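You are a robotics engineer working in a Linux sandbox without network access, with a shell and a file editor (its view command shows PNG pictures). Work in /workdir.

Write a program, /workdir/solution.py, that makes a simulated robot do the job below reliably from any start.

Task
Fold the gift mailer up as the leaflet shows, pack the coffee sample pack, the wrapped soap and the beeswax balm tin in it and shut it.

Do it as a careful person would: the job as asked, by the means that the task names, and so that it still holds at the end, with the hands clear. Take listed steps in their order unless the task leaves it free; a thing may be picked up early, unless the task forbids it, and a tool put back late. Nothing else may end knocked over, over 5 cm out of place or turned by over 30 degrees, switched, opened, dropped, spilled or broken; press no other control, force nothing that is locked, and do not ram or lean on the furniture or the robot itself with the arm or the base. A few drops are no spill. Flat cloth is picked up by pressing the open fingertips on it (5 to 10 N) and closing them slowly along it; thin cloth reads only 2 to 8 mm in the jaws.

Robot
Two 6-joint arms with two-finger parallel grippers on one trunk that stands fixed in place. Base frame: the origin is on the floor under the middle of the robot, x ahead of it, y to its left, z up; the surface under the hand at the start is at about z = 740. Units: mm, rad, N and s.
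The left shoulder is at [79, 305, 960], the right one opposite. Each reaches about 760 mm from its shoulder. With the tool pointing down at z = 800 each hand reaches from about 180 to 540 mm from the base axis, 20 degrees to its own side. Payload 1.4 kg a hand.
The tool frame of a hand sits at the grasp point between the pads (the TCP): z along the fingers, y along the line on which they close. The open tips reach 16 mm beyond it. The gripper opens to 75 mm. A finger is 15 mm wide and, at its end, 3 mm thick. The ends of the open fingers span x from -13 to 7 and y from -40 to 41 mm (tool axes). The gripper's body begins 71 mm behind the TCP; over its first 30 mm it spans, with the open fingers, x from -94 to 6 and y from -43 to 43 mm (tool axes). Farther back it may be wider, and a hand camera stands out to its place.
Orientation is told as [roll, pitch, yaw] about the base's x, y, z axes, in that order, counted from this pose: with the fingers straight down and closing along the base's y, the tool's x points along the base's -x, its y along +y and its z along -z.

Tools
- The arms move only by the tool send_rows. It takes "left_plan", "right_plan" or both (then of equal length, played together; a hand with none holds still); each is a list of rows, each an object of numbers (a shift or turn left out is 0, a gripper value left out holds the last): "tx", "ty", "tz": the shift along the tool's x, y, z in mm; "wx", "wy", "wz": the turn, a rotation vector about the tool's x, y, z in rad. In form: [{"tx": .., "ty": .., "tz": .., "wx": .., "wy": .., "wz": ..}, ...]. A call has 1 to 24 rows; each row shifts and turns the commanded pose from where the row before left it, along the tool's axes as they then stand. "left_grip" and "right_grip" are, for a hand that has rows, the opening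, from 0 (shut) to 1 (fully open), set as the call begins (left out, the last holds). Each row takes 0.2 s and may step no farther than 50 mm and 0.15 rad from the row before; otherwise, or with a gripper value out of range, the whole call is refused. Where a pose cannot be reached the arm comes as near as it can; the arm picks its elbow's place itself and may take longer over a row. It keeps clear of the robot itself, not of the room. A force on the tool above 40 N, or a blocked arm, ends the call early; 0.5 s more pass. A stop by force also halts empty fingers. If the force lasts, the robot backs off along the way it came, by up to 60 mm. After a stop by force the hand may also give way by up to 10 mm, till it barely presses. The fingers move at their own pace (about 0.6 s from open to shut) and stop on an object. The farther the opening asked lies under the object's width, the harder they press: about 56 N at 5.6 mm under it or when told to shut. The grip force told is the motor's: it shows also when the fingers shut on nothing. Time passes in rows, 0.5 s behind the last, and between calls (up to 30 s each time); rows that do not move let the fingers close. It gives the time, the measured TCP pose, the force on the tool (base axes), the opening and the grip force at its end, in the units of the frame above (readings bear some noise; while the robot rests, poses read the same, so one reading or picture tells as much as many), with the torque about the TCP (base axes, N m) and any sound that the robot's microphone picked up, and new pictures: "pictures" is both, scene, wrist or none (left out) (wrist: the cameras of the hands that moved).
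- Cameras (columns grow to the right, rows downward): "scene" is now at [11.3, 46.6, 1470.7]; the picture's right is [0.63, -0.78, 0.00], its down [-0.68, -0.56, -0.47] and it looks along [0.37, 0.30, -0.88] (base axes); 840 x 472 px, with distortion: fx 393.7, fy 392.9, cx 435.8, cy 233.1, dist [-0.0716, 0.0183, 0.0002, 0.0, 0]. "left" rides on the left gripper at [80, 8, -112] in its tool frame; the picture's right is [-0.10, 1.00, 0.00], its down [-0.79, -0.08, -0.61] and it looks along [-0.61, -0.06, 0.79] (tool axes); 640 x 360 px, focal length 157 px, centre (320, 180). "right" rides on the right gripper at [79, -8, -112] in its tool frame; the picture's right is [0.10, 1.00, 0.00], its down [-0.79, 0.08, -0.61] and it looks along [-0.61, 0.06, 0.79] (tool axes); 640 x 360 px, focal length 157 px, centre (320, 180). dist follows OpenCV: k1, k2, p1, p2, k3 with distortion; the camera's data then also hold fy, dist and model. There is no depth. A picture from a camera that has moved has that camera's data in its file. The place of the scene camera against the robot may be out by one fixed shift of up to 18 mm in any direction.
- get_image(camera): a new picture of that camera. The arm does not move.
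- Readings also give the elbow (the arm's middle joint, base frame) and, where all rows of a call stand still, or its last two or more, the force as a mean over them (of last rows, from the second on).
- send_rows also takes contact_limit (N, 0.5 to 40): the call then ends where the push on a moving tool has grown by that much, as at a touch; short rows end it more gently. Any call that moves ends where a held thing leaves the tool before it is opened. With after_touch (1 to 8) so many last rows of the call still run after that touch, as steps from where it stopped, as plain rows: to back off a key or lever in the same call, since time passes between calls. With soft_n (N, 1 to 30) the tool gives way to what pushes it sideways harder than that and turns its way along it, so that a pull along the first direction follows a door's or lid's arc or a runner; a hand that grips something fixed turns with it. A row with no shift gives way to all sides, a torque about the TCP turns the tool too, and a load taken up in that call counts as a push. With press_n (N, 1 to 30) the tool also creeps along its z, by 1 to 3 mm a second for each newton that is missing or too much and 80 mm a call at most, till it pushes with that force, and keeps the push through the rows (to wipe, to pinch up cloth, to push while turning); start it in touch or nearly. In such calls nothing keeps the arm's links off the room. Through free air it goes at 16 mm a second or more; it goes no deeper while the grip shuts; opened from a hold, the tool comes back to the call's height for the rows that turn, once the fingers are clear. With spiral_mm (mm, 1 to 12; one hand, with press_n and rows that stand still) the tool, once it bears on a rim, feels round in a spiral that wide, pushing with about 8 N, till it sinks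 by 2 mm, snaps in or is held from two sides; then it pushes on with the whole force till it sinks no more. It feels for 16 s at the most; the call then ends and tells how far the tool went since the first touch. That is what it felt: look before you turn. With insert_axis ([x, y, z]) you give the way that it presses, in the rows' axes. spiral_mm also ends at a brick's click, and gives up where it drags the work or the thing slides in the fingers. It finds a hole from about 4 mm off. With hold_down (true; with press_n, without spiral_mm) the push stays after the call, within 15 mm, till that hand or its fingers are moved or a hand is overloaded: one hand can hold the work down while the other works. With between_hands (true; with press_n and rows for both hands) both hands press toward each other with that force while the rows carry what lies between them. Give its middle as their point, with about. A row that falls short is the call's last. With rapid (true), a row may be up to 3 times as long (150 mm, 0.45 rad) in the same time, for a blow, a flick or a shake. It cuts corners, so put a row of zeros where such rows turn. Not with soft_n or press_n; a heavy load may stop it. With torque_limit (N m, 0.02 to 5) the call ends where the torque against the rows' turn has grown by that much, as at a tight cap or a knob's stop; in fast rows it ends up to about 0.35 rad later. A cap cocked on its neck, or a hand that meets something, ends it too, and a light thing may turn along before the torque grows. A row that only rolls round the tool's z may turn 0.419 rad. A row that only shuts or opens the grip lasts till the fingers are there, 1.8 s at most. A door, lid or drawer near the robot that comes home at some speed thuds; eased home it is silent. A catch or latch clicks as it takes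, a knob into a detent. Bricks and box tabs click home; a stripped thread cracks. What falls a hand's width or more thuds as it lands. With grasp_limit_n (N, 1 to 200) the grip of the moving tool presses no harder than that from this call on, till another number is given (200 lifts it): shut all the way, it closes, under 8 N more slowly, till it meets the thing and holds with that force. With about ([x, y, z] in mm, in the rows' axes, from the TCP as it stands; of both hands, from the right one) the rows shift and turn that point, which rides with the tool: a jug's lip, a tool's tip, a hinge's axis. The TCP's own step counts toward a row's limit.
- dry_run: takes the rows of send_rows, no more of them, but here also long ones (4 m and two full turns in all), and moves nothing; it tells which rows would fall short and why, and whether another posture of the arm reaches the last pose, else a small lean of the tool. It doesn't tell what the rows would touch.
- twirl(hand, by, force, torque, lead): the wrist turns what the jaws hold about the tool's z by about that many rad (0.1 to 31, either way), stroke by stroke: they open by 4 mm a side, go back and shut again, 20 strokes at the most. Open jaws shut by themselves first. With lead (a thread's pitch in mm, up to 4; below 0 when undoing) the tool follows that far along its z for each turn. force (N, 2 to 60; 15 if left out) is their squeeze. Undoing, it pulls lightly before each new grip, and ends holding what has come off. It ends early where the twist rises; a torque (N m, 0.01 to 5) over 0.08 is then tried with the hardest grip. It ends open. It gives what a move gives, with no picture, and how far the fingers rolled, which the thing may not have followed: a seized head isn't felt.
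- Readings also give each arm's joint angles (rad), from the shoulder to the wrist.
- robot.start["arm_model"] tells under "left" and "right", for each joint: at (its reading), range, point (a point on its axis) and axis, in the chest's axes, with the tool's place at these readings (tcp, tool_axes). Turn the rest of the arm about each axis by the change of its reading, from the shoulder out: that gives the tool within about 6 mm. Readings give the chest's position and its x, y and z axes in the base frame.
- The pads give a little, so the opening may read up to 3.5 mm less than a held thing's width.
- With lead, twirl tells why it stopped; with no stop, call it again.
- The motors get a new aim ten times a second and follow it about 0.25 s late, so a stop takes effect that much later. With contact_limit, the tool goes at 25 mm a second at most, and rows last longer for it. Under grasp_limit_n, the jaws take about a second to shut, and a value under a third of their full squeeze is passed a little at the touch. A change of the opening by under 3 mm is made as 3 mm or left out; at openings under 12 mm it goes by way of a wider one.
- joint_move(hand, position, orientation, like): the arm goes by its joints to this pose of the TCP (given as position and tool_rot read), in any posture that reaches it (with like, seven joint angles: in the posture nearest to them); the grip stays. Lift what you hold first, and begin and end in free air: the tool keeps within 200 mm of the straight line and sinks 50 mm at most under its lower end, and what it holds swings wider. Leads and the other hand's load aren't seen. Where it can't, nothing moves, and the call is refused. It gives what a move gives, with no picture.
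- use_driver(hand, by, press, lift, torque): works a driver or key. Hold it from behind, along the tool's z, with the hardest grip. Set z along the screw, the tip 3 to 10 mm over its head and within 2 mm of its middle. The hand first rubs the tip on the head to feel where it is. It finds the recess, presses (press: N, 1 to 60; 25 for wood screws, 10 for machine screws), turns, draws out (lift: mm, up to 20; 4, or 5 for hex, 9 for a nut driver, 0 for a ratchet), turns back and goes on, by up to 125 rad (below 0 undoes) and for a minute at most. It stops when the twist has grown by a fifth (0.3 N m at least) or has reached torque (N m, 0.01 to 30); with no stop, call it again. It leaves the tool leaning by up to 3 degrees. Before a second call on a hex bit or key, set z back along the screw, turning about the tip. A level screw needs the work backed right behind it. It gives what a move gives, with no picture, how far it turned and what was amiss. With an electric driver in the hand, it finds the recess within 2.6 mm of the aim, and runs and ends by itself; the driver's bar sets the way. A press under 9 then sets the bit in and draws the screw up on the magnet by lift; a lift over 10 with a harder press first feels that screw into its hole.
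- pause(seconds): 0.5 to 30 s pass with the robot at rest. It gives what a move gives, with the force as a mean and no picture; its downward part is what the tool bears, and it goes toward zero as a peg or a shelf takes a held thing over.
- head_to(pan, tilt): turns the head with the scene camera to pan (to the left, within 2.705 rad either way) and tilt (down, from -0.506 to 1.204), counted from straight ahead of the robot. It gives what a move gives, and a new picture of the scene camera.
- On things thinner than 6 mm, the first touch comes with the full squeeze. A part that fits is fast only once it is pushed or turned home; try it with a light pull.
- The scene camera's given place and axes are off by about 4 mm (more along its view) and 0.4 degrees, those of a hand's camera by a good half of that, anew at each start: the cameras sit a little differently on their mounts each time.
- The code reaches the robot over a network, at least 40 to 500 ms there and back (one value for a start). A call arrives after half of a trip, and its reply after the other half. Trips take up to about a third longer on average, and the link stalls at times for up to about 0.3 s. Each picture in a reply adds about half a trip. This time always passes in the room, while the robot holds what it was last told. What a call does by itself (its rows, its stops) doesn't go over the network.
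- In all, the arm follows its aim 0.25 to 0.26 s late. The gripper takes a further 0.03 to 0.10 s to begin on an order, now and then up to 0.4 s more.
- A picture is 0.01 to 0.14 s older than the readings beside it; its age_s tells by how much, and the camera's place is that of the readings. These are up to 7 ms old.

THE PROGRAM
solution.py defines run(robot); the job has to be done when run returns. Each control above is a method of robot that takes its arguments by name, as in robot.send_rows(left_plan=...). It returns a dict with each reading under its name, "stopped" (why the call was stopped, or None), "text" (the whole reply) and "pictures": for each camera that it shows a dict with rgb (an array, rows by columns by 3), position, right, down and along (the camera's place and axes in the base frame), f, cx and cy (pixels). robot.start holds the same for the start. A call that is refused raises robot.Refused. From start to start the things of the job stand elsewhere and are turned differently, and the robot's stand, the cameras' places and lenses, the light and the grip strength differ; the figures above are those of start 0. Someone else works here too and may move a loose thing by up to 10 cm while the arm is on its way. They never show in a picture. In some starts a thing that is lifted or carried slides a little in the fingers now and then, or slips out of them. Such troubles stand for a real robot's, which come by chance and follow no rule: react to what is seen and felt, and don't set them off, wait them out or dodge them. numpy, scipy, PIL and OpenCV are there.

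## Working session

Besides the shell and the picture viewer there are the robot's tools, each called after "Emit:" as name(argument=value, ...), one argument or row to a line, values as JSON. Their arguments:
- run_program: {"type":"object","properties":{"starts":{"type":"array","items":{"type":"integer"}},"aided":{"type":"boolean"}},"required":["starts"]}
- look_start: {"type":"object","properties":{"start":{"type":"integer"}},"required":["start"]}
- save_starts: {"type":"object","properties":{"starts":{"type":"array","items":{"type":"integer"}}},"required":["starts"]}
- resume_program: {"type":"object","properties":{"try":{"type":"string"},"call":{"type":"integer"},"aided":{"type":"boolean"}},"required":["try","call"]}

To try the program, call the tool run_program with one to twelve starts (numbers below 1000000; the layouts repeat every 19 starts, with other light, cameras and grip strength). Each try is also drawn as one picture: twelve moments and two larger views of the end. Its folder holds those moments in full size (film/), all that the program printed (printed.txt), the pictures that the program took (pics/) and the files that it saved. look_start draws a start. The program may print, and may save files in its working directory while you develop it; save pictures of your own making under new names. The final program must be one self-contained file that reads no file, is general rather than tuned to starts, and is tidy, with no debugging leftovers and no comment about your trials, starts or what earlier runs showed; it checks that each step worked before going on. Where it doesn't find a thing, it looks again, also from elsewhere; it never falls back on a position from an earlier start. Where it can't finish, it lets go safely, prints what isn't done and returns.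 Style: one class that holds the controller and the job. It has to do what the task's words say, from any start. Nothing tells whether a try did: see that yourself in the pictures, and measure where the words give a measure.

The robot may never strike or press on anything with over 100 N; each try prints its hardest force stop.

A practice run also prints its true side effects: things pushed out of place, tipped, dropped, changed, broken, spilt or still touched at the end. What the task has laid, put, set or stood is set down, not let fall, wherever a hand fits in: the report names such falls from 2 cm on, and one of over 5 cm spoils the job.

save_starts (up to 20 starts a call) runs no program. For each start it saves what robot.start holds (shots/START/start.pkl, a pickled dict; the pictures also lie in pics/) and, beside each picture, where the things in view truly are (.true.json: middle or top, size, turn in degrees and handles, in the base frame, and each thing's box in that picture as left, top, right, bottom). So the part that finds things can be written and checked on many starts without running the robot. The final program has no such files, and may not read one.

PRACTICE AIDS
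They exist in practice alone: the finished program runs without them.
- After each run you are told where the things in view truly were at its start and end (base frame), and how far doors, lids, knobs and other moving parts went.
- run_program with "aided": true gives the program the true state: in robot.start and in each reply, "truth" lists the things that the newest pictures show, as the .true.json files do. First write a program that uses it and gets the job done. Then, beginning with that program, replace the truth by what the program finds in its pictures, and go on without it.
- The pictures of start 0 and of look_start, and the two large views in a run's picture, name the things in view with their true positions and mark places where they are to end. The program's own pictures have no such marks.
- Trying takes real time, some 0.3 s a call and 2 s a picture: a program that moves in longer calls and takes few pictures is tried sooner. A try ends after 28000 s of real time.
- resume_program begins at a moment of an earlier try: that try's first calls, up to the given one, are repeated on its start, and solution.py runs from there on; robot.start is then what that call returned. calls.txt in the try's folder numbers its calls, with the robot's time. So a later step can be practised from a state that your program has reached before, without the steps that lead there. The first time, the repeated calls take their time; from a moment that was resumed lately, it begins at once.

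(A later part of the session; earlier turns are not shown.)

```bash
cd /workdir && cat src/c_sight.py && cat old/src/b_motion.py
```

```text
    # ---- Seeing the mailer

    def trace_blank(self):
        """Maps the panels of the flat blank and sets points along their outlines."""
        self.panel_map = np.full((1024, 1024), -1, np.int8)
        for index, (*_, outline) in enumerate(PANELS.values()):
            cv2.fillPoly(self.panel_map, [np.int32(np.round(np.array(outline) * 2 + 512))], index)
        names, rim = list(PANELS), []
        for index, (name, (parent, _, _, outline)) in enumerate(PANELS.items()):
            corners = np.array(outline, float)
            for a, b in zip(corners, np.roll(corners, -1, 0)):
                normal = unit((b - a)[::-1] * (1, -1))
                normal *= -np.sign(cv2.pointPolygonTest(np.float32(corners), tuple((a + b) / 2 + normal), True))
                count = int(np.linalg.norm(b - a) / 5 + .3)
                for point in a + np.outer(np.arange(count) + .5, b - a) / max(count, 1):
                    beyond = self.panel_at(point + 1.2 * normal)
                    joined = beyond >= 0 and (names[beyond] == parent or PANELS[names[beyond]][0] == name)
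                    rim.append((*point, *normal, index, beyond if joined else -1))
        self.rim = np.array(rim)
        self.carried = np.eye(len(names), dtype=bool)           # [panel, crease]: does the crease move the panel?
        for index, name in enumerate(names[1:], 1):
            self.carried[index] |= self.carried[names.index(PANELS[name][0])]

    def panel_at(self, points):
        cells = np.clip(np.round(points * 2 + 512), 0, 1023).astype(int)
        return self.panel_map[cells[..., 1], cells[..., 0]]

    def shoot(self, name):
        """Takes a picture and prepares it for fitting."""
        return self.develop(name, self.robot.get_image(camera=name)['pictures'][name])

    def develop(self, name, picture):
        shot = dict(name=name, rgb=picture['rgb'], place=np.array(picture['position'], float),
                    axes=np.array([picture[k] for k in ('right', 'down', 'along')], float),
                    focal=vec(picture['f'], picture.get('fy', picture['f'])), centre=vec(picture['cx'], picture['cy']),
                    dist=picture.get('dist', (0, 0)))
        if name in HANDS:
            place, axes = self.mount[name]
            tool = shot['axes'].T @ axes
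            shot['q'] = self.inverse(name, shot['place'] - tool @ place, tool)[0]
        logs = np.log(cv2.GaussianBlur(picture['rgb'].astype(np.float32), (0, 0), .7) + 10)
        shot['tones'] = logs @ np.float32([[.4, 1.3, 0], [.5, 0, 2], [.1, -1.3, -2]])   # brightness and two tints
        shot['slopes'] = [cv2.Sobel(shot['tones'], -1, *order, scale=1 / 8) for order in ((1, 0), (0, 1))]
        shot['hidden'] = self.arm_mask(self.corrected(shot))
        return shot

    def corrected(self, shot):
        """The picture with its camera where that is thought to be."""
        name, place, axes = shot['name'], shot['place'], shot['axes']
        if name in HANDS:
            tcp, tool = self.forward(name, shot['q'] + self.misreading(name, shot['q']))[:2]
            place, axes = tcp + tool @ self.mount[name][0], self.mount[name][1] @ tool.T
        shift, turn = self[name + ' camera'].reshape(2, 3)
        return dict(shot, place=place + shift @ axes, axes=Rotation.from_rotvec(np.radians(turn)).as_matrix().T @ axes)

    def hand_parts(self, hand, q):
        """Corners of the two fingers and of the body of a gripper, in the base frame."""
        tcp, tool = self.forward(hand, q)[:2]
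        finger = FINGER + Y * self.reading[hand + '_opening'] / 2
        return [tcp + part @ tool.T for part in (finger[:8], finger[4:], finger[:8] * (1, -1, 1),
                                                 finger[4:] * (1, -1, 1), BODY)]

    def arm_mask(self, camera):
        mask = np.zeros(camera['rgb'].shape[:2], np.uint8)
        for hand in HANDS:
            q = self.posture(hand)
            for part in self.hand_parts(hand, q):
                pixels, depth = project(camera, part)
                if (depth > 15).sum() > 2:
                    cv2.fillConvexPoly(mask, cv2.convexHull(np.int32(pixels[depth > 15])), 1)
            if hand != camera['name']:
                large = SPHERES[:, 4] > 20
                for pixel, depth, radius in zip(*project(camera, self.spheres(hand, q)[large]), SPHERES[large, 4]):
                    if depth > 60:
                        cv2.circle(mask, np.int32(pixel), int(1.3 * radius * camera['focal'][0] / depth), 1, -1)
        return cv2.dilate(mask, np.ones((7, 7), np.uint8))

    def first_hit(self, eye, points, frames, spared):
        """How far behind each point the ray from the eye first meets a panel other than the spared one."""
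        rays = points - eye
        nearest = np.full(len(points), np.inf)
        for index, (turn, shift) in enumerate(frames.values()):
            origin, ray = (eye - shift) @ turn, rays @ turn
            for face in (0, CARD):
                reach = (face - origin[2]) / (ray[:, 2] + 1e-9)
                hit = (self.panel_at(origin[:2] + reach[:, None] * ray[:, :2]) == index) & (reach > 0)
                nearest = np.where(hit & (spared != index), np.minimum(nearest, reach), nearest)
        return (nearest - 1) * np.linalg.norm(rays, axis=1)

    def edges(self, camera):
        """The points of the card's edges that this camera should see."""
        frames = self.frames()
        eye = self.to_box(camera['place'])
        panel, joined = self.rim[:, 4:].T.astype(int)
        turns, shifts = (np.array(part) for part in zip(*frames.values()))
        middle = np.einsum('nij,nj->ni', turns[panel, :, :2], self.rim[:, :2]) + shifts[panel]
        outward = np.einsum('nij,nj->ni', turns[panel, :, :2], self.rim[:, 2:4])
        face = turns[panel, :, 2]
        middle += face * CARD / 2
        view = unit(eye - middle)
        side = np.sign((face * view).sum(1, keepdims=True))
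        other = turns[joined, :, 2]
        bend = (face * other).sum(1)
        corner = (joined >= 0) & ((other * view).sum(1) * side[:, 0] > .1) & (bend > -.5)   # both faces show
        near = middle + side * np.where(corner[:, None], (face + other) / np.maximum(1 + bend, .5)[:, None], face) * CARD / 2
        far = middle - side * face * CARD / 2
        cut = (joined < 0) & ((outward * view).sum(1) > .1)                                  # the cut edge shows
        kept = ~corner | ((bend < .85) & (panel < joined))
        points, face_points = np.r_[near[kept], far[cut]], np.r_[near[kept], near[cut]]
        outward, face, view, panel = (np.r_[a[kept], a[cut]] for a in (outward, face, view, panel))
        inner = np.r_[(corner | cut)[kept], np.zeros(cut.sum(), bool)]
        along = np.cross(face, outward)
        across = unit(np.cross(along, view))
        across *= np.sign((across * outward).sum(1, keepdims=True))
        behind = self.first_hit(eye, points + 3 * across, frames, panel)
        seen = (self.first_hit(eye, points, frames, panel) > -2) & (inner | (behind > 4))
        world, ahead, beside, on_face = (self.to_world(p) for p in (points, points + along, points + across, face_points - 4 * outward))
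        pixels, depth = project(camera, world)
        tangent = project(camera, ahead)[0] - pixels
        normal = unit(tangent[:, ::-1] * (1, -1))
        normal *= np.sign(((project(camera, beside)[0] - pixels) * normal).sum(1, keepdims=True))
        height, width = camera['hidden'].shape
        cells = np.clip(np.round(pixels), 0, (width - 1, height - 1)).astype(int)
        seen &= (depth > 30) & (pixels > 4).all(1) & (pixels < (width - 5, height - 5)).all(1)
        seen &= camera['hidden'][cells[:, 1], cells[:, 0]] == 0
        weight = np.clip(np.linalg.norm(tangent, axis=1) * 5 / 4, 0, 1) * np.where(inner | np.isfinite(behind), .6, 1)
        inset = ((project(camera, on_face)[0] - pixels) * normal).sum(1)
        return dict(points=world[seen], pixels=pixels[seen], normal=normal[seen], panel=panel[seen],
                    weight=weight[seen], inset=inset[seen], outer=(~inner & np.isinf(behind))[seen])

    def edge_slopes(self, camera, edges):
        """How many pixels each point moves across its edge for a unit change of each unknown."""
        points, name = edges['points'], camera['name']
        pull = np.stack([((project(camera, points + step / 2)[0] - project(camera, points - step / 2)[0])
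                          * edges['normal']).sum(1) for step in np.eye(3)], 1)
        twist = np.cross(points, pull)

        def about(axes, pivots):
            return np.radians(twist @ axes.T - pull @ np.cross(axes, pivots).T)

        slopes = np.zeros((len(points), len(self.state)))
        slopes[:, SLOT['box']] = np.c_[pull[:, :2], about(UP[None], self.to_world((0, 0, 0)))]
        slopes[:, SLOT['table']] = pull[:, 2:]
        slopes[:, SLOT[name + ' camera']] = -np.c_[pull @ camera['axes'].T, about(camera['axes'], camera['place'])]
        if name in HANDS:
            _, _, pivots, axes = self.forward(name, camera['q'] + self.misreading(name, camera['q']))
            slopes[:, SLOT[name]] = -about(axes, pivots)
        frames = self.frames()
        axes = np.array([frames[crease][0] @ vec(*PANELS[crease][2], 0) for crease in CREASES]) @ self.heading().T
        pivots = self.to_world([frames[c][0] @ vec(*PANELS[c][1], CARD / 2) + frames[c][1] for c in CREASES])
        slopes[:, -len(CREASES):] = about(axes, pivots) * self.carried[edges['panel'], 1:]
        return slopes

    def cardness(self, tones):
        """Near 1 for the colours of kraft card, near 0 for others."""
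        warm, yellow = tones[..., 1], tones[..., 2]
        share = yellow / np.maximum(warm, .1)
        return (np.clip((warm - .25) / .2, 0, 1) * np.clip((2.2 - warm) / .4, 0, 1)
                * np.clip((share - .55) / .15, 0, 1) * np.clip((1.35 - share) / .15, 0, 1))

    def evidence(self, camera, edges, offsets):
        """For each point and offset across its edge, how much the picture looks like the card's edge there (0 to 1)."""
        normal = edges['normal'][:, None]
        line = edges['pixels'][:, None] + offsets[:, None] * normal
        du, dv = (sampled(slope, line) for slope in camera['slopes'])
        across = np.linalg.norm(du * normal[..., :1] + dv * normal[..., 1:], axis=2)
        along = np.linalg.norm(du * normal[..., 1:] - dv * normal[..., :1], axis=2)
        strength = np.maximum(across - .7 * along - .008, 0)
        inside = sampled(camera['tones'], line + np.minimum(edges['inset'], -1.5)[:, None, None] * normal)
        crest = across / (cv2.dilate(across, np.ones((1, 9), np.uint8)) + 1e-6)
        return strength / (strength + .03) * crest ** 2 * self.cardness(inside)

    def fit(self, shots):
        """Moves the estimate so that the card's edges lie on those in the pictures. Tells the share that does."""
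        prior = self.state.copy()
        spreads, basis = np.linalg.eigh(self.covariance)
        root = basis * np.sqrt(np.maximum(spreads, 0))
        change = np.zeros(len(prior))                           # in units of the spread
        for reach, blur in ((45, 3), (16, 1.5), (4, .7), (2.5, .5), (2, .5)):
            offsets = np.arange(-reach, reach + .1, .5)
            slopes, evidence, weight = [], [], []
            for camera in map(self.corrected, shots):
                edges = self.edges(camera)
                if len(edges['weight']) > 5:
                    slopes.append(self.edge_slopes(camera, edges) @ root)
                    evidence.append(self.evidence(camera, edges, offsets))
                    weight.append(edges['weight'])
            if not slopes:
                return 0
            slopes, evidence, weight = (np.concatenate(part) for part in (slopes, evidence, weight))
            if reach > 5:
                change = change + self.likeliest(slopes, evidence, weight, change, blur)
            else:
                change, information = self.nearest(slopes, evidence, weight, change, offsets, blur)
            self.state = prior + root @ change
        self.covariance = root @ np.linalg.inv(information) @ root.T
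        return np.average(evidence.max(1) > .3, weights=weight)

    def likeliest(self, slopes, evidence, weight, change, blur):
        """Searches widely, by drawing guesses and narrowing in on the best of them."""
        kernel = np.exp(-(np.arange(-12, 13) / 2 / blur) ** 2 / 2)
        padded = np.pad(evidence, ((0, 0), (13, 13)))
        table = np.max([k * padded[:, i:i + evidence.shape[1] + 2] for i, k in enumerate(kernel)], 0)
        _, sizes, basis = np.linalg.svd(slopes / np.sqrt(len(slopes)), full_matrices=False)
        basis = basis[sizes > .3 * blur]
        if not len(basis):
            return 0
        moves, start = np.float32(2 * basis @ slopes.T), basis @ change
        rows = np.arange(len(table)) * table.shape[1]
        guesses = 1.3 * self.random.normal(size=(3000, len(basis))) - start
        guesses[0] = 0
        for _ in range(7):
            cells = np.clip(np.float32(guesses) @ moves + table.shape[1] / 2, 0, table.shape[1] - 1).astype(int)
            score = .5 * table.ravel()[cells + rows] @ weight - ((guesses + start) ** 2).sum(1) / 2
            best = guesses[np.argsort(-score)[:40]]
            picks = best[self.random.integers(40, size=(3, 700))]
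            guesses = np.r_[best, picks[0] + .5 * (picks[1] - picks[2])]
        return best[0] @ basis

    def nearest(self, slopes, evidence, weight, change, offsets, blur):
        """Least squares on the edge that lies nearest to each point."""
        peak = (evidence * np.exp(-(offsets / offsets[-1]) ** 2)).argmax(1)
        window = evidence ** 2 * (np.abs(offsets - offsets[peak, None]) < 1.1)
        target = window @ offsets / (window.sum(1) + 1e-9)
        weight = weight * evidence[np.arange(len(peak)), peak] * .25
        step = np.zeros(len(change))
        for _ in range(4):
            trust = weight / (1 + ((target - slopes @ step) / (2 * blur)) ** 2)
            information = slopes.T @ (slopes * trust[:, None]) + np.eye(len(change))
            step = np.linalg.solve(information, slopes.T @ (trust * target) - change)
        return change + step, information



class Unfinished(Exception):
    """A step that could not be done."""


class MailerJob:
    """Drives the arms and does the job. Poses are those of a fingertip, in the frame of the mailer's base."""

    def __init__(self, robot):
        self.robot = robot
        self.reading = robot.start
        self.chain = {hand: self.read_chain(robot.start['arm_model'][hand]) for hand in HANDS}
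        for hand in HANDS:
            self.chain[hand]['neutral'] = self.forward(hand, NEUTRAL)
        self.offset = {hand: np.zeros(6) for hand in HANDS}     # true joint angles less their readings
        self.aim = {hand: self.joints(hand) for hand in HANDS}  # commanded joint angles
        self.box = np.zeros(3)                                  # x, y and yaw (degrees) of the mailer
        self.clicks = 0
        self.angles = {name: 0. for name in PANELS if name != 'base'}

    # ---- Kinematics

    def read_chain(self, model):
        chest = vec(0, 0, self.reading['chest position'][2])
        axes = np.array(model['axis'], float)[JOINTS]
        u, _, v = np.linalg.svd(np.array(model['tool_axes']).T)
        return dict(at=np.array(model['at'])[JOINTS], limits=np.array(model['range'])[JOINTS],
                    points=np.array(model['point'])[JOINTS] + chest, tcp=np.array(model['tcp']) + chest,
                    axes=axes / np.linalg.norm(axes, axis=1)[:, None], tool=u @ v)

    def forward(self, hand, q):
        """TCP, tool axes, and a point on and the direction of every joint axis."""
        chain = self.chain[hand]
        turn, shift, points, axes = np.eye(3), np.zeros(3), [], []
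        for point, axis, change in zip(chain['points'], chain['axes'], q - chain['at']):
            points.append(turn @ point + shift)
            axes.append(turn @ axis)
            step = rotation(axis, change)
            turn, shift = turn @ step, shift + turn @ (point - step @ point)
        return turn @ chain['tcp'] + shift, turn @ chain['tool'], np.array(points), np.array(axes)

    def inverse(self, hand, tcp, tool):
        """Joint angles for a pose, elbow up, and how many degrees are left to the nearest limit (below 0: too far)."""
        origin, _, points, axes = self.chain[hand]['neutral']
        middle = vec(points[5, 0], points[0, 1], points[4, 2])          # where the last two axes meet
        wrist = tcp - tool @ ((origin - middle) * (-1, 1, -1)) - points[0]
        bearing = np.arctan2(wrist[1], wrist[0])
        back = rotation(UP, -bearing)
        wrist, tool = back @ wrist + points[0], back @ tool
        pitch, swing = np.arctan2(-tool[0, 2], -tool[2, 2]), np.arcsin(tool[1, 2])
        spin = rotation(vec(1, 0, 0), -swing) @ rotation(vec(0, 1, 0), -pitch) @ tool
        flat = lambda v: complex(v[2], v[0])
        upper, fore = flat(points[2] - points[1]), flat(points[3] - points[2])
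        span = flat(wrist - points[1]) - flat(middle - points[3]) * np.exp(1j * pitch)
        cosine = (abs(span) ** 2 - abs(upper) ** 2 - abs(fore) ** 2) / (2 * abs(upper) * abs(fore))
        elbow = np.arccos(np.clip(cosine, -1, 1)) - np.angle(fore / upper)
        shoulder = np.angle(span / (upper + fore * np.exp(1j * elbow)))
        q = NEUTRAL + vec(bearing * axes[0, 2], shoulder, elbow, pitch - shoulder - elbow, swing * axes[4, 0],
                          np.arctan2(-spin[0, 1], spin[1, 1]) * axes[5, 2])
        limits = self.chain[hand]['limits']
        return q, min(np.degrees(np.minimum(q - limits[:, 0], limits[:, 1] - q).min()), 200 * (.98 - cosine))

    def joints(self, hand):
        """The joint angles, from the finer reading of the tool's pose."""
        tool = Rotation.from_euler('xyz', self.reading[hand + '_tool_rot']).as_matrix() @ np.diag([-1., 1, -1])
        return self.inverse(hand, np.array(self.reading[hand + '_position']), tool)[0]

    def spheres(self, hand, q):
        origin, _, points, axes = self.chain[hand]['neutral']
        turn, shift, centres = np.eye(3), np.zeros(3), np.zeros((len(SPHERES), 3))
        for link, (point, axis, change) in enumerate(zip(points, axes, q - NEUTRAL)):
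            step = rotation(axis, change)
            turn, shift = turn @ step, shift + turn @ (point - step @ point)
            mine = SPHERES[:, 0] == link
            centres[mine] = (origin + SPHERES[mine, 1:4]) @ turn.T + shift
        return centres

    def arm_gap(self, left, right):
        distance = np.linalg.norm(self.spheres('left', left)[:, None] - self.spheres('right', right), axis=2)
        return (distance - SPHERES[:, 4] - SPHERES[:, 4][:, None]).min()

    def platform_gap(self, hand, q):
        centres = self.spheres(hand, q)
        return (np.linalg.norm(np.maximum(centres[:, [0, 2]] - PLATFORM, 0), axis=1) - SPHERES[:, 4]).min()

    def to_world(self, point):
        return vec(*self.box[:2], TABLE) + np.asarray(point, float) @ yawed(self.box[2]).T

    def to_box(self, point):
        return (np.asarray(point, float) - vec(*self.box[:2], TABLE)) @ yawed(self.box[2])

    def tip(self, hand, pad=0.):
        """Where the fingertip truly is; pad is its distance from the middle, along the tool's y."""
        tcp, tool, _, _ = self.forward(hand, self.joints(hand) + self.offset[hand])
        return self.to_box(tcp + tool @ vec(0, pad, TIP))

    def force(self, hand):
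        return np.array(self.reading[hand + '_force']) @ yawed(self.box[2])

    def solve(self, hand, point, tool, force=(0, 0, 0), pad=0.):
        """The command under which the soft arm has its fingertip at the point while it pushes with the force."""
        tip, tool = self.to_world(point), yawed(self.box[2]) @ tool
        q, room = self.inverse(hand, tip - tool @ vec(0, pad, TIP), tool)
        _, _, points, axes = self.forward(hand, q)
        torque = np.cross(axes, tip - points) @ (yawed(self.box[2]) @ vec(*force)) / 1000
        give = torque / STIFFNESS
        excess = max(np.linalg.norm(give @ np.cross(axes, tip - points)) / 120, np.linalg.norm(give @ axes) / .34)
        q = q - self.offset[hand] + give / max(excess, 1)      # a larger lag would count as a blocked arm
        limits = self.chain[hand]['limits']
        if room < 0 or (q < limits[:, 0]).any() or (q > limits[:, 1]).any():
            raise Unfinished(f'the {hand} hand cannot reach {np.round(tip)}')
        return q

    # ---- Motion

    def play(self, paths, step=40., grips=None, **options):
        """Takes the hands together through lists of joint commands. Tells whether they got through."""
        rows = {hand: [] for hand in paths}
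        for index in range(max(map(len, paths.values()))):
            goals = {hand: path[min(index, len(path) - 1)] for hand, path in paths.items()}
            count = max(self.rows_needed(hand, goal, step) for hand, goal in goals.items())
            for hand, goal in goals.items():
                poses = [self.forward(hand, q)[:2] for q in np.linspace(self.aim[hand], goal, count + 1)]
                for (here, tool), (there, next_tool) in zip(poses, poses[1:]):
                    values = np.r_[tool.T @ (there - here), rotvec(tool.T @ next_tool)]
                    rows[hand].append(dict(zip(('tx', 'ty', 'tz', 'wx', 'wy', 'wz'), map(float, values))))
                self.aim[hand] = goal
        options.update({hand + '_grip': float(opening) / 75 for hand, opening in (grips or {}).items()})
        for first in range(0, max(map(len, rows.values())), 24):
            plans = {hand + '_plan': plan[first:first + 24] for hand, plan in rows.items()}
            self.send(**plans, **options)
            if self.reading['stopped'] or 'out of reach' in self.reading['text']:
                self.aim.update({hand: self.joints(hand) for hand in paths})
                return False
        return True

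    def rows_needed(self, hand, goal, step):
        poses = [self.forward(hand, q)[:2] for q in np.linspace(self.aim[hand], goal, 7)]
        need = max(max(np.linalg.norm(b[0] - a[0]) / step, np.linalg.norm(rotvec(a[1].T @ b[1])) / .14)
                   for a, b in zip(poses, poses[1:]))
        return max(1, int(np.ceil(6 * need)))

    def move(self, hand, *ways, pad=0., grip=None, **options):
        """One hand goes through ways of (point, tool axes[, force]); grip is an opening in mm."""
        path = [self.solve(hand, *way, pad=pad) for way in ways]
        grips = None if grip is None else {hand: grip}
        for _ in range(5):
            if self.play({hand: path}, grips=grips, **options):
                return
            if 'held thing' not in str(self.reading['stopped']) and _:
                break
            path = path[np.argmin(np.linalg.norm(np.array(path) - self.aim[hand], axis=1)):]
        raise Unfinished(f'the {hand} arm was stopped')

    def steer(self, hand, point, tool, force=(0, 0, 0), pad=0., within=1.5, most=3., tries=3, **options):
        """Goes to a pose, then makes up for what the soft arm falls short by, with so many newtons at most."""
        extra = np.zeros(3)
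        for _ in range(tries):
            self.move(hand, (point, tool, force + extra), pad=pad, **options)
            error = point - self.tip(hand, pad)
            if np.linalg.norm(error) < within:
                break
            _, _, points, axes = self.forward(hand, self.joints(hand))
            levers = np.cross(axes, self.to_world(point) - points) @ yawed(self.box[2])
            extra += np.linalg.solve(levers.T @ (levers / STIFFNESS[:, None]) / 1000, error)
            extra *= min(1, most / np.linalg.norm(extra))
        return error

    def grip(self, hand, opening, limit=200):
        """Opens or shuts the fingers while the arm rests. Tells the opening reached."""
        self.send(**{hand + '_plan': [{}] * 3, hand + '_grip': opening / 75}, grasp_limit_n=limit)
        return self.reading[hand + '_opening']

    def send(self, **call):
        self.note(self.robot.send_rows(**call))

    def note(self, reply):
        self.reading = reply
        self.clicks += reply['text'].count('click')
        if reply['stopped']:
            self.aim = {hand: self.joints(hand) for hand in HANDS}

    def wait(self, seconds):
        self.note(self.robot.pause(seconds=seconds))
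```

```bash
cd /workdir && cat x/common.py x/a.py x/b.py x/sides.py
```

```text
def homes(j):
    b=j.box.copy();j.box=vec(0,0,0)
    j.play({'left':[j.solve('left',(300,420,240),attitude(200,-20,-8))],'right':[j.solve('right',(300,-330,240),attitude(180,-20,0))]});j.box=b
def rad(a): return np.radians(a)
def edge_grip(j,hand,P,att,lim=18,N=15,w=68):
    """P: point 7 inside the crease; att(a): attitude with +y pad inner"""
    j.move(hand,(P+[0,0,50],att(-3)),(P+[0,0,3],att(-3)),pad=j.sg*w/2,grip=w,step=25,grasp_limit_n=200,say=False)
    M=P-att(-3)[:,1]*j.sg*w/2
    j.move(hand,(M,att(-3),(0,0,-N)),step=8,say=False)
    j.move(hand,(M,att(-3),(0,0,-N)),grip=0,grasp_limit_n=lim,say=False);j.wait(.6)
    w=j.reading[hand+'_opening'];print('edge grip',w,j.reading[hand+'_grip_force']);return w
def rock(j,hand,P,att,top=48,N=18,sg=1,hold=4,**kw):
    j.sg=sg;w=edge_grip(j,hand,P,att,**kw);P=j.tip(hand,sg*w/2);P[2]=CARD
    j.move(hand,*[(P,att(a),(0,0,-N)) for a in np.linspace(-3,top,16)[1:]],pad=sg*w/2,say=False);j.pic();print(' rocked',j.tstr(),j.reading[hand+'_opening'])
    if hold: j.wait(hold)
    j.move(hand,(P+[0,0,1],att(top)),pad=sg*w/2,grip=72,grasp_limit_n=200,say=False)
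    j.move(hand,(P+[0,0,30],att(top)),(P+[0,0,70],att(0)),pad=sg*w/2,say=False);j.pic();print(' rest',j.tstr());j.cheat()

def arm_bearing(hand,w): return np.degrees(np.arctan2(w[1]-(300 if hand=='left' else -300),w[0]-60))
def reaching(j,hand,p):
    w=j.to_world(p);b=arm_bearing(hand,w);r=np.hypot(w[0]-60,w[1]-(300 if hand=='left' else -300))
    l=np.clip((r-420)/5,5,45);b-=j.box[2]
    return attitude(b+(180 if l<30 else 90 if hand=='left' else -90),-l*np.cos(rad(b)),-l*np.sin(rad(b)))
def park(j,hand,z=200):
    b=j.box.copy();j.box=vec(0,0,0)
    q=j.solve('left',(300,420,240),attitude(200,-20,-8)) if hand=='left' else j.solve('right',(300,-330,240),attitude(180,-20,0))
    j.box=b;j.play({hand:[q]})
def spin(j,goal,N=6):
    C=vec(0,45,0)
    for it in range(5):
        j.cheat();b0=j.box.copy();g=np.array(goal,float);c0=j.to_world(C)[:2];j.box=g;c1=j.to_world(C)[:2];j.box=b0
        d=(g[2]-b0[2]+180)%360-180
        if abs(d)<6 and np.linalg.norm(c1-c0)<15: return
        n=np.ceil(abs(d)/65+1e-6);d/=n;c1=c0+(c1-c0)/n
        G=np.array([(x,y,CARD) for x in range(-190,191,10) for y in range(-90,235,10)],float)
        m=np.zeros((600,600),np.uint8)
        for P in PANELS.values(): cv2.fillPoly(m,[np.int32(np.array(P[3])+300)],1)
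        m=cv2.erode(m,np.ones((25,25),np.uint8));G=G[m[G[:,1].astype(int)+300,G[:,0].astype(int)+300]>0]
        u=yawed(90-b0[2]-d/2)[:,0];v=np.cross(UP,u)
        P={h:G[np.argmin(np.linalg.norm(G-C-s*u*125,axis=1))] for h,s in(('left',1),('right',-1))}
        def at(f):
            y=b0[2]+f*d;return np.r_[c0+f*(c1-c0)-(yawed(y)@C)[:2],y]
        R={h:reaching(j,h,P[h]) for h in HANDS}
        j.play({h:[j.solve(h,P[h]+[0,0,z],R[h]) for z in(70,4)] for h in HANDS},grips={h:0 for h in HANDS})
        j.play({h:[j.solve(h,P[h],R[h],(0,0,-N))] for h in HANDS},step=8)
        path={h:[] for h in HANDS}
        for f in np.linspace(0,1,10):
            for h in HANDS:
                j.box=at(f+.01);w=j.to_world(P[h]);j.box=at(f);v=j.to_box(w)-P[h];v*=.6*N/np.linalg.norm(v)
                path[h].append(j.solve(h,P[h],yawed(-f*d)@R[h] if 0 else reaching(j,h,P[h]),(v[0],v[1],-N)))
        j.play(path,step=15);print('spin',P,[j.tip(h)-P[h] for h in HANDS],'want',j.box,end=' ')
        j.play({h:[j.solve(h,P[h]+[0,0,z],reaching(j,h,P[h])) for z in(4,70)] for h in HANDS},step=20);homes(j);j.pic();print(j.tstr())
def hold(j,hand,P,R,N=22,back=0,side=0):
    P=vec(*P,CARD);j.held=(hand,P,R)
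    j.move(hand,(P+[0,-70,170],R),(P+[0,0,90]-R[:,2]*back,R),(P+[0,0,18],R),grip=0,say=False)
    j.move(hand,(P+[0,0,2],R),(P,R,(0,0,-4)),(P,R,(side,0,-N)),step=8)
def unhold(j,back=0):
    hand,P,R=j.held
    j.move(hand,(P,R,(0,0,-4)),(P+[0,0,4],R),(P+[0,0,6]-R[:,2]*back,R),(P+[0,0,90]-R[:,2]*back,R),(P+[0,-70,170],R),step=25,say=False)
def arc(pivot,out,cam):
    pivot=vec(*pivot,1.35);out=vec(*out,0)
    def way(a,r,lean,F=0,dz=0):
        c,s=np.cos(rad(a)),np.sin(rad(a))
        return pivot+r*(c*out+s*UP)+dz*UP,attitude(cam,*(lean*out[:2])),F*(c*UP-s*out)
    return way
def carry(j,goal,hand='left',cam=180):
    j.cheat();a=j.angles['front wall'] if j.angles['front wall']>60 else 86
    P=arc((-35 if cam==180 else 35,-49),(0,-1),0)(a,24,0)[0];R=attitude(cam,0,a-90)
    j.move(hand,(P+[0,0,190],R),(P+[0,0,50],R),(P,R),grip=40,say=False)
    j.move(hand,(P,R),grip=0,grasp_limit_n=25,say=False);j.wait(.8);print('pinch',j.reading[hand+'_opening'])
    b0=j.box.copy();path=[]
    for f in np.linspace(0,1,8):
        j.box=b0+f*(np.array(goal)-b0);path.append(j.solve(hand,P+[0,0,3*(f<1)],R))
    j.play({hand:path},step=25)
    j.move(hand,(P,R),grip=40,grasp_limit_n=200,say=False);j.move(hand,(P+[0,0,60],R),(P+[0,-30,190],R),say=False)
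def hands(s): return ('right','left') if s>0 else ('left','right')
def A(s,lx,ly): return attitude(270,s*lx,-ly)
def rock_side(j,s,hand,top=40):
    j.cheat()
    # tool y is along -x of the box when the camera looks to the front
    sg=-1 if (A(s,0,0)[:,1]@vec(s,0,0))>0 else 1
    rock(j,hand,vec(s*141.5,-31,CARD),lambda a:rotation(vec(0,1,0),-s*rad(a))@A(s,0,8),top=top,sg=sg,w=68,hold=3)
def ear_way(j,s,e):
    def way(th,g,lx,ly,F=0,dz=0,r=34):
        y=e*50.5;c,n=np.cos(rad(th)),np.sin(rad(th))
        return vec(s*(85+r*c+g*n),y-e*(r*n-g*c),11+dz),A(s,lx,ly),F*vec(-s*n,-e*c,0)
    return way
def ears(j,s):
    h,o=hands(s);j.cheat()
    hold(j,o,(-s*30,-3),A(-s,12,27),N=16)
    w=ear_way(j,s,-1)
    def go(*ways):
        j.move(h,*ways,step=12,say=False);j.pic(h);print(j.tip(h)-ways[-1][0],j.force(h).round(),j.tstr())
    j.move(h,w(0,30,48,7,dz=90),w(0,30,48,7),grip=0,step=30,say=False)
    j.move(h,w(0,19,48,9),w(30,9,48,12,.7),w(60,5,45,15,1),step=12,say=False)
    go(w(90,4,42,15,1.1),w(115,6,42,15,1.2),w(137,8,42,15,1.3));j.wait(5)
    j.move(h,w(115,6,42,15,1),w(85,6,42,15),w(60,12,45,15),w(40,12,45,15,r=60),step=25,say=False)
    w=ear_way(j,s,1)
    j.move(h,w(0,-10,48,8,dz=5,r=75),w(0,26,48,5,r=70),w(0,26,48,5),step=30,say=False)
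    j.move(h,w(0,13,48,5),w(30,8,48,12,.7),w(60,7,45,22,1),step=12,say=False)
    go(w(90,4,42,30,1.1,r=33),w(115,4,40,34,1.3,r=32),w(140,5,40,36,1.5,r=32));j.wait(5)
    j.move(h,w(115,4,40,32,1,r=32),w(85,6,42,30,r=32),w(60,14,45,25),w(40,14,45,20,r=60),w(40,14,45,20,dz=80,r=80),step=25,say=False)
    unhold(j);homes(j);j.pic();print(j.tstr())
def chain(s,al,be,ga,r,out=0):
    e=lambda a:vec(s*np.cos(rad(a)),0,np.sin(rad(a)));p=al+be+ga
    return vec(s*88.2,0,1.35)+53.2*e(al)+6.7*e(al+be)+r*e(p)+out*e(p-90)
def chain_way(s,al,be,ga,r,k=.0022):
    M=lambda a:k*min(a,14+.4*(a-14))*1000
    P=chain(s,al,be,ga,r,2);a=(P-chain(s,0,0,0,-59.9))*(s,0,1);b=(P-chain(s,al,be,ga,0))*(s,0,1)
    f=np.linalg.solve([[-a[2],a[0]],[-b[2],b[0]]],[M(al),M(ga)]) if be+ga>20 else (0,.3)
    return P,vec(s*f[0],0,f[1])
def lift_flap(j,s,N=9.5):
    h,o=hands(s);j.cheat()
    hold(j,o,(-s*30,-3),A(-s,12,27),N=16,side=s*3.5)
    sg=1 if A(s,0,0)[:,1]@vec(s,0,0)>0 else -1     # +pad is outward
    y=vec(0,-15,0);X=lambda x,z:vec(s*x,0,z)+y;F=lambda x,z:vec(s*x,0,z)
    R=A(s,15,4);pad=20*sg
    def way(a,t,n,r=110): c,z=np.cos(rad(a)),np.sin(rad(a));return X(88.2+r*c,r*z),A(s,15,4+a/6),F(-t*c-n*z,-t*z+n*c)
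    j.move(h,(X(210,90),R),(X(210,4),R),grip=40,pad=pad,step=30,say=False)
    j.move(h,(X(210,1),R,F(0,-3)),(X(200,1),R,F(-5,-3)),(X(200,1),R,F(-N,-2.5)),pad=pad,step=8);x0=j.tip(h,pad)[0]
    for ways in ([(X(200,2),R,F(-N,-.5)),way(4,N,.3),way(9,N,.5),way(16,N-1,.5,109),way(26,N-2,.3,107)],):
        j.move(h,*ways,pad=pad,step=8,say=False);j.pic(h);print(j.tip(h,pad)-ways[-1][0],j.force(h).round(),j.tstr()[:16],j.tstr().split('rbe')[-1] if s>0 else j.tstr())
    j.wait(2);p=j.tip(h,pad)
    j.move(h,(X(s*p[0]+10,p[2]),A(s,15,12)),(X(215,p[2]),A(s,15,15)),(X(255,130),A(s,25,15)),pad=pad,step=25,say=False);j.pic(h);print(j.tstr())
    unhold(j);homes(j);j.pic()
def roll(j,s):
    h,o=hands(s);sg=1 if A(s,0,0)[:,1]@vec(s,0,0)>0 else -1
    y=vec(0,-22,0);X=lambda x,z:vec(s*x,0,z)+y;F=lambda x,z:vec(s*x,0,z)
    def W(al,fi,r,lx,ly,n,t=0): p=rad(al+fi);return chain(s,al,fi*.7,fi*.3,r,2)+(0,-18,0),A(s,lx,ly),F(-n*np.sin(p)+t*np.cos(p),n*np.cos(p)+t*np.sin(p))
    def go(*w,**k): j.move(h,*w,say=False,**k);j.pic(h);print(j.tip(h,k.get('pad',0))-w[-1][0],j.force(h).round(),j.reading[h+'_opening'],j.tstr().split('lfe')[0],j.tstr().split('lbe')[-1])
    j.move(h,(X(235,130),A(s,30,15)),(X(230,40),A(s,35,15)),(X(215,10),A(s,45,15)),pad=-3*sg,grip=0,step=30,say=False)
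    go((X(182,10),A(s,45,15)),W(20,26,36,45,15,.7),W(50,28,38,42,18,1),W(75,30,38,35,28,1.2),W(90,35,36,32,34,1.8),pad=-3*sg,step=15)
    go(W(90,55,35,28,38,2.7),pad=-28*sg,grip=50,step=10)
    go(W(90,75,35,26,40,3.5),W(90,92,35,22,40,3.7,.5),pad=-28*sg,step=10)
    roll2(j,s)
def roll2(j,s):
    h,o=hands(s);sg=1 if A(s,0,0)[:,1]@vec(s,0,0)>0 else -1;F=lambda x,z:vec(s*x,0,z)
    def go(*w,**k): j.move(h,*w,say=False,**k);j.pic(h);print(j.tip(h,k.get('pad',0))-w[-1][0],j.force(h).round(),j.reading[h+'_opening'],j.tstr().split('lfe')[0],j.tstr().split('lbe')[-1])
    for op,x,z,l,n in((46,94,34,10,4.5),(39,92,25,3,4.5),(28,91,15,0,4.5)):
        go((vec(s*x,(15-z)*.6,z),A(s,l,40),F(-1,-n)),pad=op/2*sg,grip=op,step=8)
    j.move(h,(vec(s*85,0,10),A(s,0,40),F(0,-5)),grip=0,grasp_limit_n=20,step=8);j.wait(1);j.wallx=j.tip(h)[0];j.pic(h);print(j.tstr(),j.reading[h+'_opening'],j.reading[h+'_grip_force'])
    j.move(h,(vec(s*85,0,14),A(s,0,40)),grip=24,grasp_limit_n=200,say=False);j.pic(h);print(j.tstr())
def lid_way(s,a,b=None,x=60,back=0):
    d,lean=(110,55) if s>0 else (92,64)
    T=lambda a:rotation(vec(1,0,0),rad(a-90));R=T(b or a)@attitude(0,-s*lean,0)
    return vec(0,49,1.35)+T(a)@vec(-s*x,0,d)-R[:,2]*back,R
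def hold_lid(j,s,top=93,N=6):
    h,o=hands(s);a=j.angles['back wall']
    j.move(o,lid_way(s,a,93,back=100),lid_way(s,a,90),grip=66,step=30,say=False)
    j.move(o,lid_way(s,top-5,top),step=15,say=False)
    j.move(o,lid_way(s,top),grip=0,grasp_limit_n=200,say=False);j.wait(.5)
    j.move(o,lid_way(s,top)+(vec(0,0,-N),),step=8);j.pic(o);print(j.tstr())
def free_lid(j,s):
    h,o=hands(s)
    j.move(o,lid_way(s,92),grip=60,say=False);j.move(o,lid_way(s,92,back=100),say=False)
def seat(j,s):
    h,o=hands(s);F=lambda n:vec(0,.25*n,-n);R=A(s,0,35)
    for dx,n in ((-2.5,14),(-5,18),(0,18)):
        P=vec(j.wallx+s*dx,-20,56)
        j.move(h,(P+(0,-5,20),R),say=False);j.move(h,(P+(0,0,8),R),grip=0,say=False)
        j.move(h,(P,R,F(2)),(P,R,F(n)),step=8,say=False);t=j.reading['text'];j.wait(.5);j.pic(h);print(n,j.tip(h),j.tstr())
        t+=j.reading['text'];j.move(h,(P,R,F(2)),(P+(0,-5,20),R),step=12,say=False)
        if 'click' in t: break
    j.move(h,(vec(s*120,-60,150),R),(vec(s*200,-40,200),A(s,10,30)),say=False)
def expect(j,**k):
    for n in j.angles:
        if short(n) in k: j.angles[n]=k[short(n)]
def front(j):
    j.cheat();hold(j,'left',(0,35),attitude(180,-5,28));w=arc((0,-49),(0,-1),180)
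    x=vec(-25,0,0);w=arc((-25,-49),(0,-1),180)
    j.move('right',w(3,75,45,dz=70),w(3,75,45),w(6,47,45),grip=0,step=25)
    for ways in([w(20,44,45,1),w(40,43,45,2),w(60,43,45,2.5)],[w(80,43,35,3),w(100,43,25,4)],[w(120,43,20,4.5),w(135,43,20,5)],[w(140,43,20,7)]):
        j.move('right',*ways,step=15);j.pic()
    print(j.tstr());j.wait(8)
    j.move('right',w(125,43,20,3),w(100,43,20,1),w(65,43,25),w(65,110,25),step=25);park(j,'right');unhold(j);park(j,'left');j.pic();print(j.tstr())
def back(j):
    j.cheat();rock(j,'left',vec(-20,189.8,CARD),lambda a:attitude(180,0,-a),sg=-1,w=62);j.check('tuck')
    hold(j,'right',(-112,-12),attitude(-90-j.box[2],-42,-12));w=arc((-40,49),(0,1),180)
    j.move('left',w(1,218,45,dz=70),w(1,218,45),w(1.5,189,45),grip=0,step=25)
    for ways in([w(10,185,45),w(30,178,45,.5),w(50,172,45,.7)],[w(60,120,50,1.2),w(62,80,50,2),w(62,42,50,3)],[w(80,42,40,3.5),w(100,42,35,4.5)],[w(120,42,25,5),w(135,42,20,6)],[w(140,42,20,8)]):
        j.move('left',*ways,step=20);j.pic()
    print(j.tstr());j.wait(8)
    j.move('left',w(125,42,25,3),w(100,42,35,1),w(60,42,45),w(45,120,45),step=25);unhold(j);homes(j);j.pic();print(j.tstr())
def main(j):
    j.offset=OFF17
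    homes(j);j.pic()
    spin(j,(380,180,12));j.check('A')
    j.cheat();rock(j,'left',vec(-30,-42,CARD),lambda a:attitude(180,0,a));j.check('rock')
    front(j);j.check('front');back(j);j.check('back')
def walls(j):
    j.cheat()
    hold(j,'left',(-15,10),attitude(180,-5,35),N=16)
    w=arc((30,-49),(0,-1),180)
    j.move('right',w(3,75,45,dz=70),w(3,75,45),w(6,47,45),grip=0,step=25,say=False)
    j.move('right',w(20,44,45,1),w(40,43,45,2),w(60,43,45,2.5),w(80,43,45,3),w(100,43,48,4),w(120,43,52,4.5),w(135,43,56,5),step=15,say=False)
    P,R,_=w(139,42,58);j.move('right',(P,R,(0,3,-6)),(P,R,(0,4,-11)),step=10);j.pic()
    unhold(j)
    w=arc((-30,49),(0,1),180)
    j.move('left',w(1,218,40,dz=45),w(1,218,45),w(1.5,189,45),grip=0,step=25,say=False)
    j.move('left',w(10,185,45),w(30,178,45,.5),w(50,172,45,.7),w(70,166,45,1),step=25);j.pic();print(j.tstr());j.wait(2)
    j.move('left',w(50,172,45,.5),w(30,178,50),w(3,170,60),step=25,say=False);j.pic();print(j.tstr())
    for ways in([w(4,100,60)],[w(7,42,60,.5)],[w(25,42,60,1.5),w(45,42,60,2.5)],[w(60,42,55,3),w(80,42,45,3.5),w(100,42,40,4.5)],[w(120,42,35,5),w(135,42,35,6),w(140,42,35,8)]):
        j.move('left',*ways,step=20,say=False);j.pic();print(j.tip('left')-ways[-1][0],j.force('left').round(),j.tstr())
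    print(j.tip('right')-P);j.wait(8)
    j.move('left',w(125,42,35,3),w(100,42,40,1),w(70,42,45),w(55,60,45),w(45,120,45),step=25,say=False)
    w=arc((30,-49),(0,-1),180)
    j.move('right',w(135,42,56,4),w(110,43,50,1.5),w(65,43,45),w(65,110,45),step=25,say=False);homes(j);j.pic();print(j.tstr(),j.T()['front wall']['now'] if 'front wall' in j.T() else '')
def main(j):
    walls(j);j.check('walls')
def take_lid(j,s,N=6):
    h,o=hands(s);a=j.angles['back wall']
    j.move(o,lid_way(s,a,97,back=100),lid_way(s,a+3,92,back=50),grip=60,step=30)
    j.steer(o,*lid_way(s,a+5,90),step=20)
    j.move(o,lid_way(s,90),grip=0,grasp_limit_n=200,step=8);j.wait(.5);expect(j,bw=89,l=3)
    j.steer(o,*lid_way(s,92),vec(0,0,-N),step=8,within=3);j.pic(o);print(j.tstr(),j.reading[o+'_opening']);j.cheat()
def drop_lid(j,s):
    h,o=hands(s)
    j.move(o,lid_way(s,92));j.grip(o,60);j.move(o,lid_way(s,90,96,back=100))
def ears2(j,s):
    h,o=hands(s)
    w=ear_way(j,s,-1)
    def go(*ways):
        j.move(h,*ways,step=12,say=False);j.pic(h);print(j.tip(h)-ways[-1][0],j.force(h).round(),j.tstr())
    j.move(h,w(0,30,48,7,dz=90),w(0,30,48,7),grip=0,step=30,say=False)
    j.move(h,w(0,19,48,9),w(30,9,48,12,.7),w(60,5,45,15,1),step=12,say=False)
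    go(w(90,4,42,15,1.1),w(115,6,42,15,1.2),w(140,8,42,15,1.3));j.wait(5)
    j.move(h,w(115,6,42,15,1),w(85,6,42,15),w(60,12,45,15),w(40,12,45,15,r=60),step=25,say=False)
    w=ear_way(j,s,1)
    j.move(h,w(0,-10,48,8,dz=5,r=75),w(0,26,48,5,r=70),w(0,26,48,5),step=30,say=False)
    j.move(h,w(0,13,48,5),w(30,8,48,12,.7),w(60,7,45,22,1),step=12,say=False)
    go(w(90,4,42,33,1.1,r=33),w(115,4,40,40,1.3,r=32),w(140,5,40,44,1.5,r=32));j.wait(5)
    j.move(h,w(115,4,40,40,1,r=32),w(85,6,42,33,r=32),w(60,14,45,25),w(40,14,45,20,r=60),w(40,14,45,20,dz=80,r=80),step=25,say=False);j.pic(h);print(j.tstr())
def side(j,s):
    h,o=hands(s);sg=1 if A(s,0,0)[:,1]@vec(s,0,0)>0 else -1
    X=lambda x,z:vec(s*x,0,z);F=lambda x,z:vec(s*x,0,z)
    def W(al,fi,r,lx,ly,n,t=0): p=rad(al+fi);return chain(s,al,fi*.7,fi*.3,r,2)+(0,-16,0),A(s,lx,ly),F(-n*np.sin(p)+t*np.cos(p),n*np.cos(p)+t*np.sin(p))
    def go(*w,**k): j.move(h,*w,say=False,**k);j.pic(h);print(j.tip(h,k.get('pad',0))-w[-1][0],j.force(h).round(),j.reading[h+'_opening'],j.tstr())
    j.move(h,(X(235,130),A(s,30,15)),(X(230,40),A(s,40,15)),pad=-3*sg,grip=0,step=30)
    j.steer(h,X(222,8),A(s,50,15),pad=-3*sg)
    P,R=lid_way(s,92);j.steer(o,P+[0,0,32],R,step=10,within=3)
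    j.move(h,(X(186,8),A(s,50,15)),(X(186,25),A(s,48,15)),pad=-3*sg,step=15)
    j.move(o,(P,R),(P,R,(0,0,-3)),(P,R,(0,0,-6)),step=10);j.pic(h);print(j.tstr());j.cheat();expect(j,bw=89,l=3)
    go(W(20,10,36,45,15,.7),W(50,16,38,42,18,1),W(75,20,38,35,28,1.2),W(90,30,36,32,34,1.8),pad=-3*sg,step=15)
    go(W(90,55,35,28,38,2.5),pad=-28*sg,grip=50,step=10)
    go(W(90,75,35,26,40,2.8),W(90,92,35,22,40,2.8,.5),pad=-28*sg,step=10)
    for op,x,y,z,l,n in((46,94,-4,38,10,2.5),(39,92,2,28,3,2),(28,91,6,22,0,1.2)):
        j.steer(h,vec(s*x,y,z),A(s,l,38),F(-1,-n),pad=op/2*sg,grip=op,step=8,within=4,most=2,tries=2);j.pic(h);print(j.tstr())
    j.check('straddle%d'%s)
def lock(j,s):
    h,o=hands(s);R=A(s,0,38)
    def say(t): j.pic(h);print(t,j.tstr(),j.tip(h),j.reading[h+'_opening'],j.reading[h+'_grip_force'])
    P=vec(s*85.5,8,24);c=j.clicks
    for op in (9.2,8.9,8.6,9.):
        j.steer(h,P,R,vec(0,0,-.7),step=8,within=3)
        j.grip(h,op);say('pinch')
        j.move(h,(P-(0,0,10),R,(0,3,-14)),step=8);j.wait(1.5);say('drag')
        if j.clicks>c: break
        j.move(h,(j.tip(h),R),step=12);j.grip(h,14)
    P=j.tip(h);j.move(h,(P,R),step=12);j.grip(h,24)
    j.move(h,(P-R[:,2]*110,R),(vec(s*150,-60,200),A(s,10,30)),step=25);say('out')
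```

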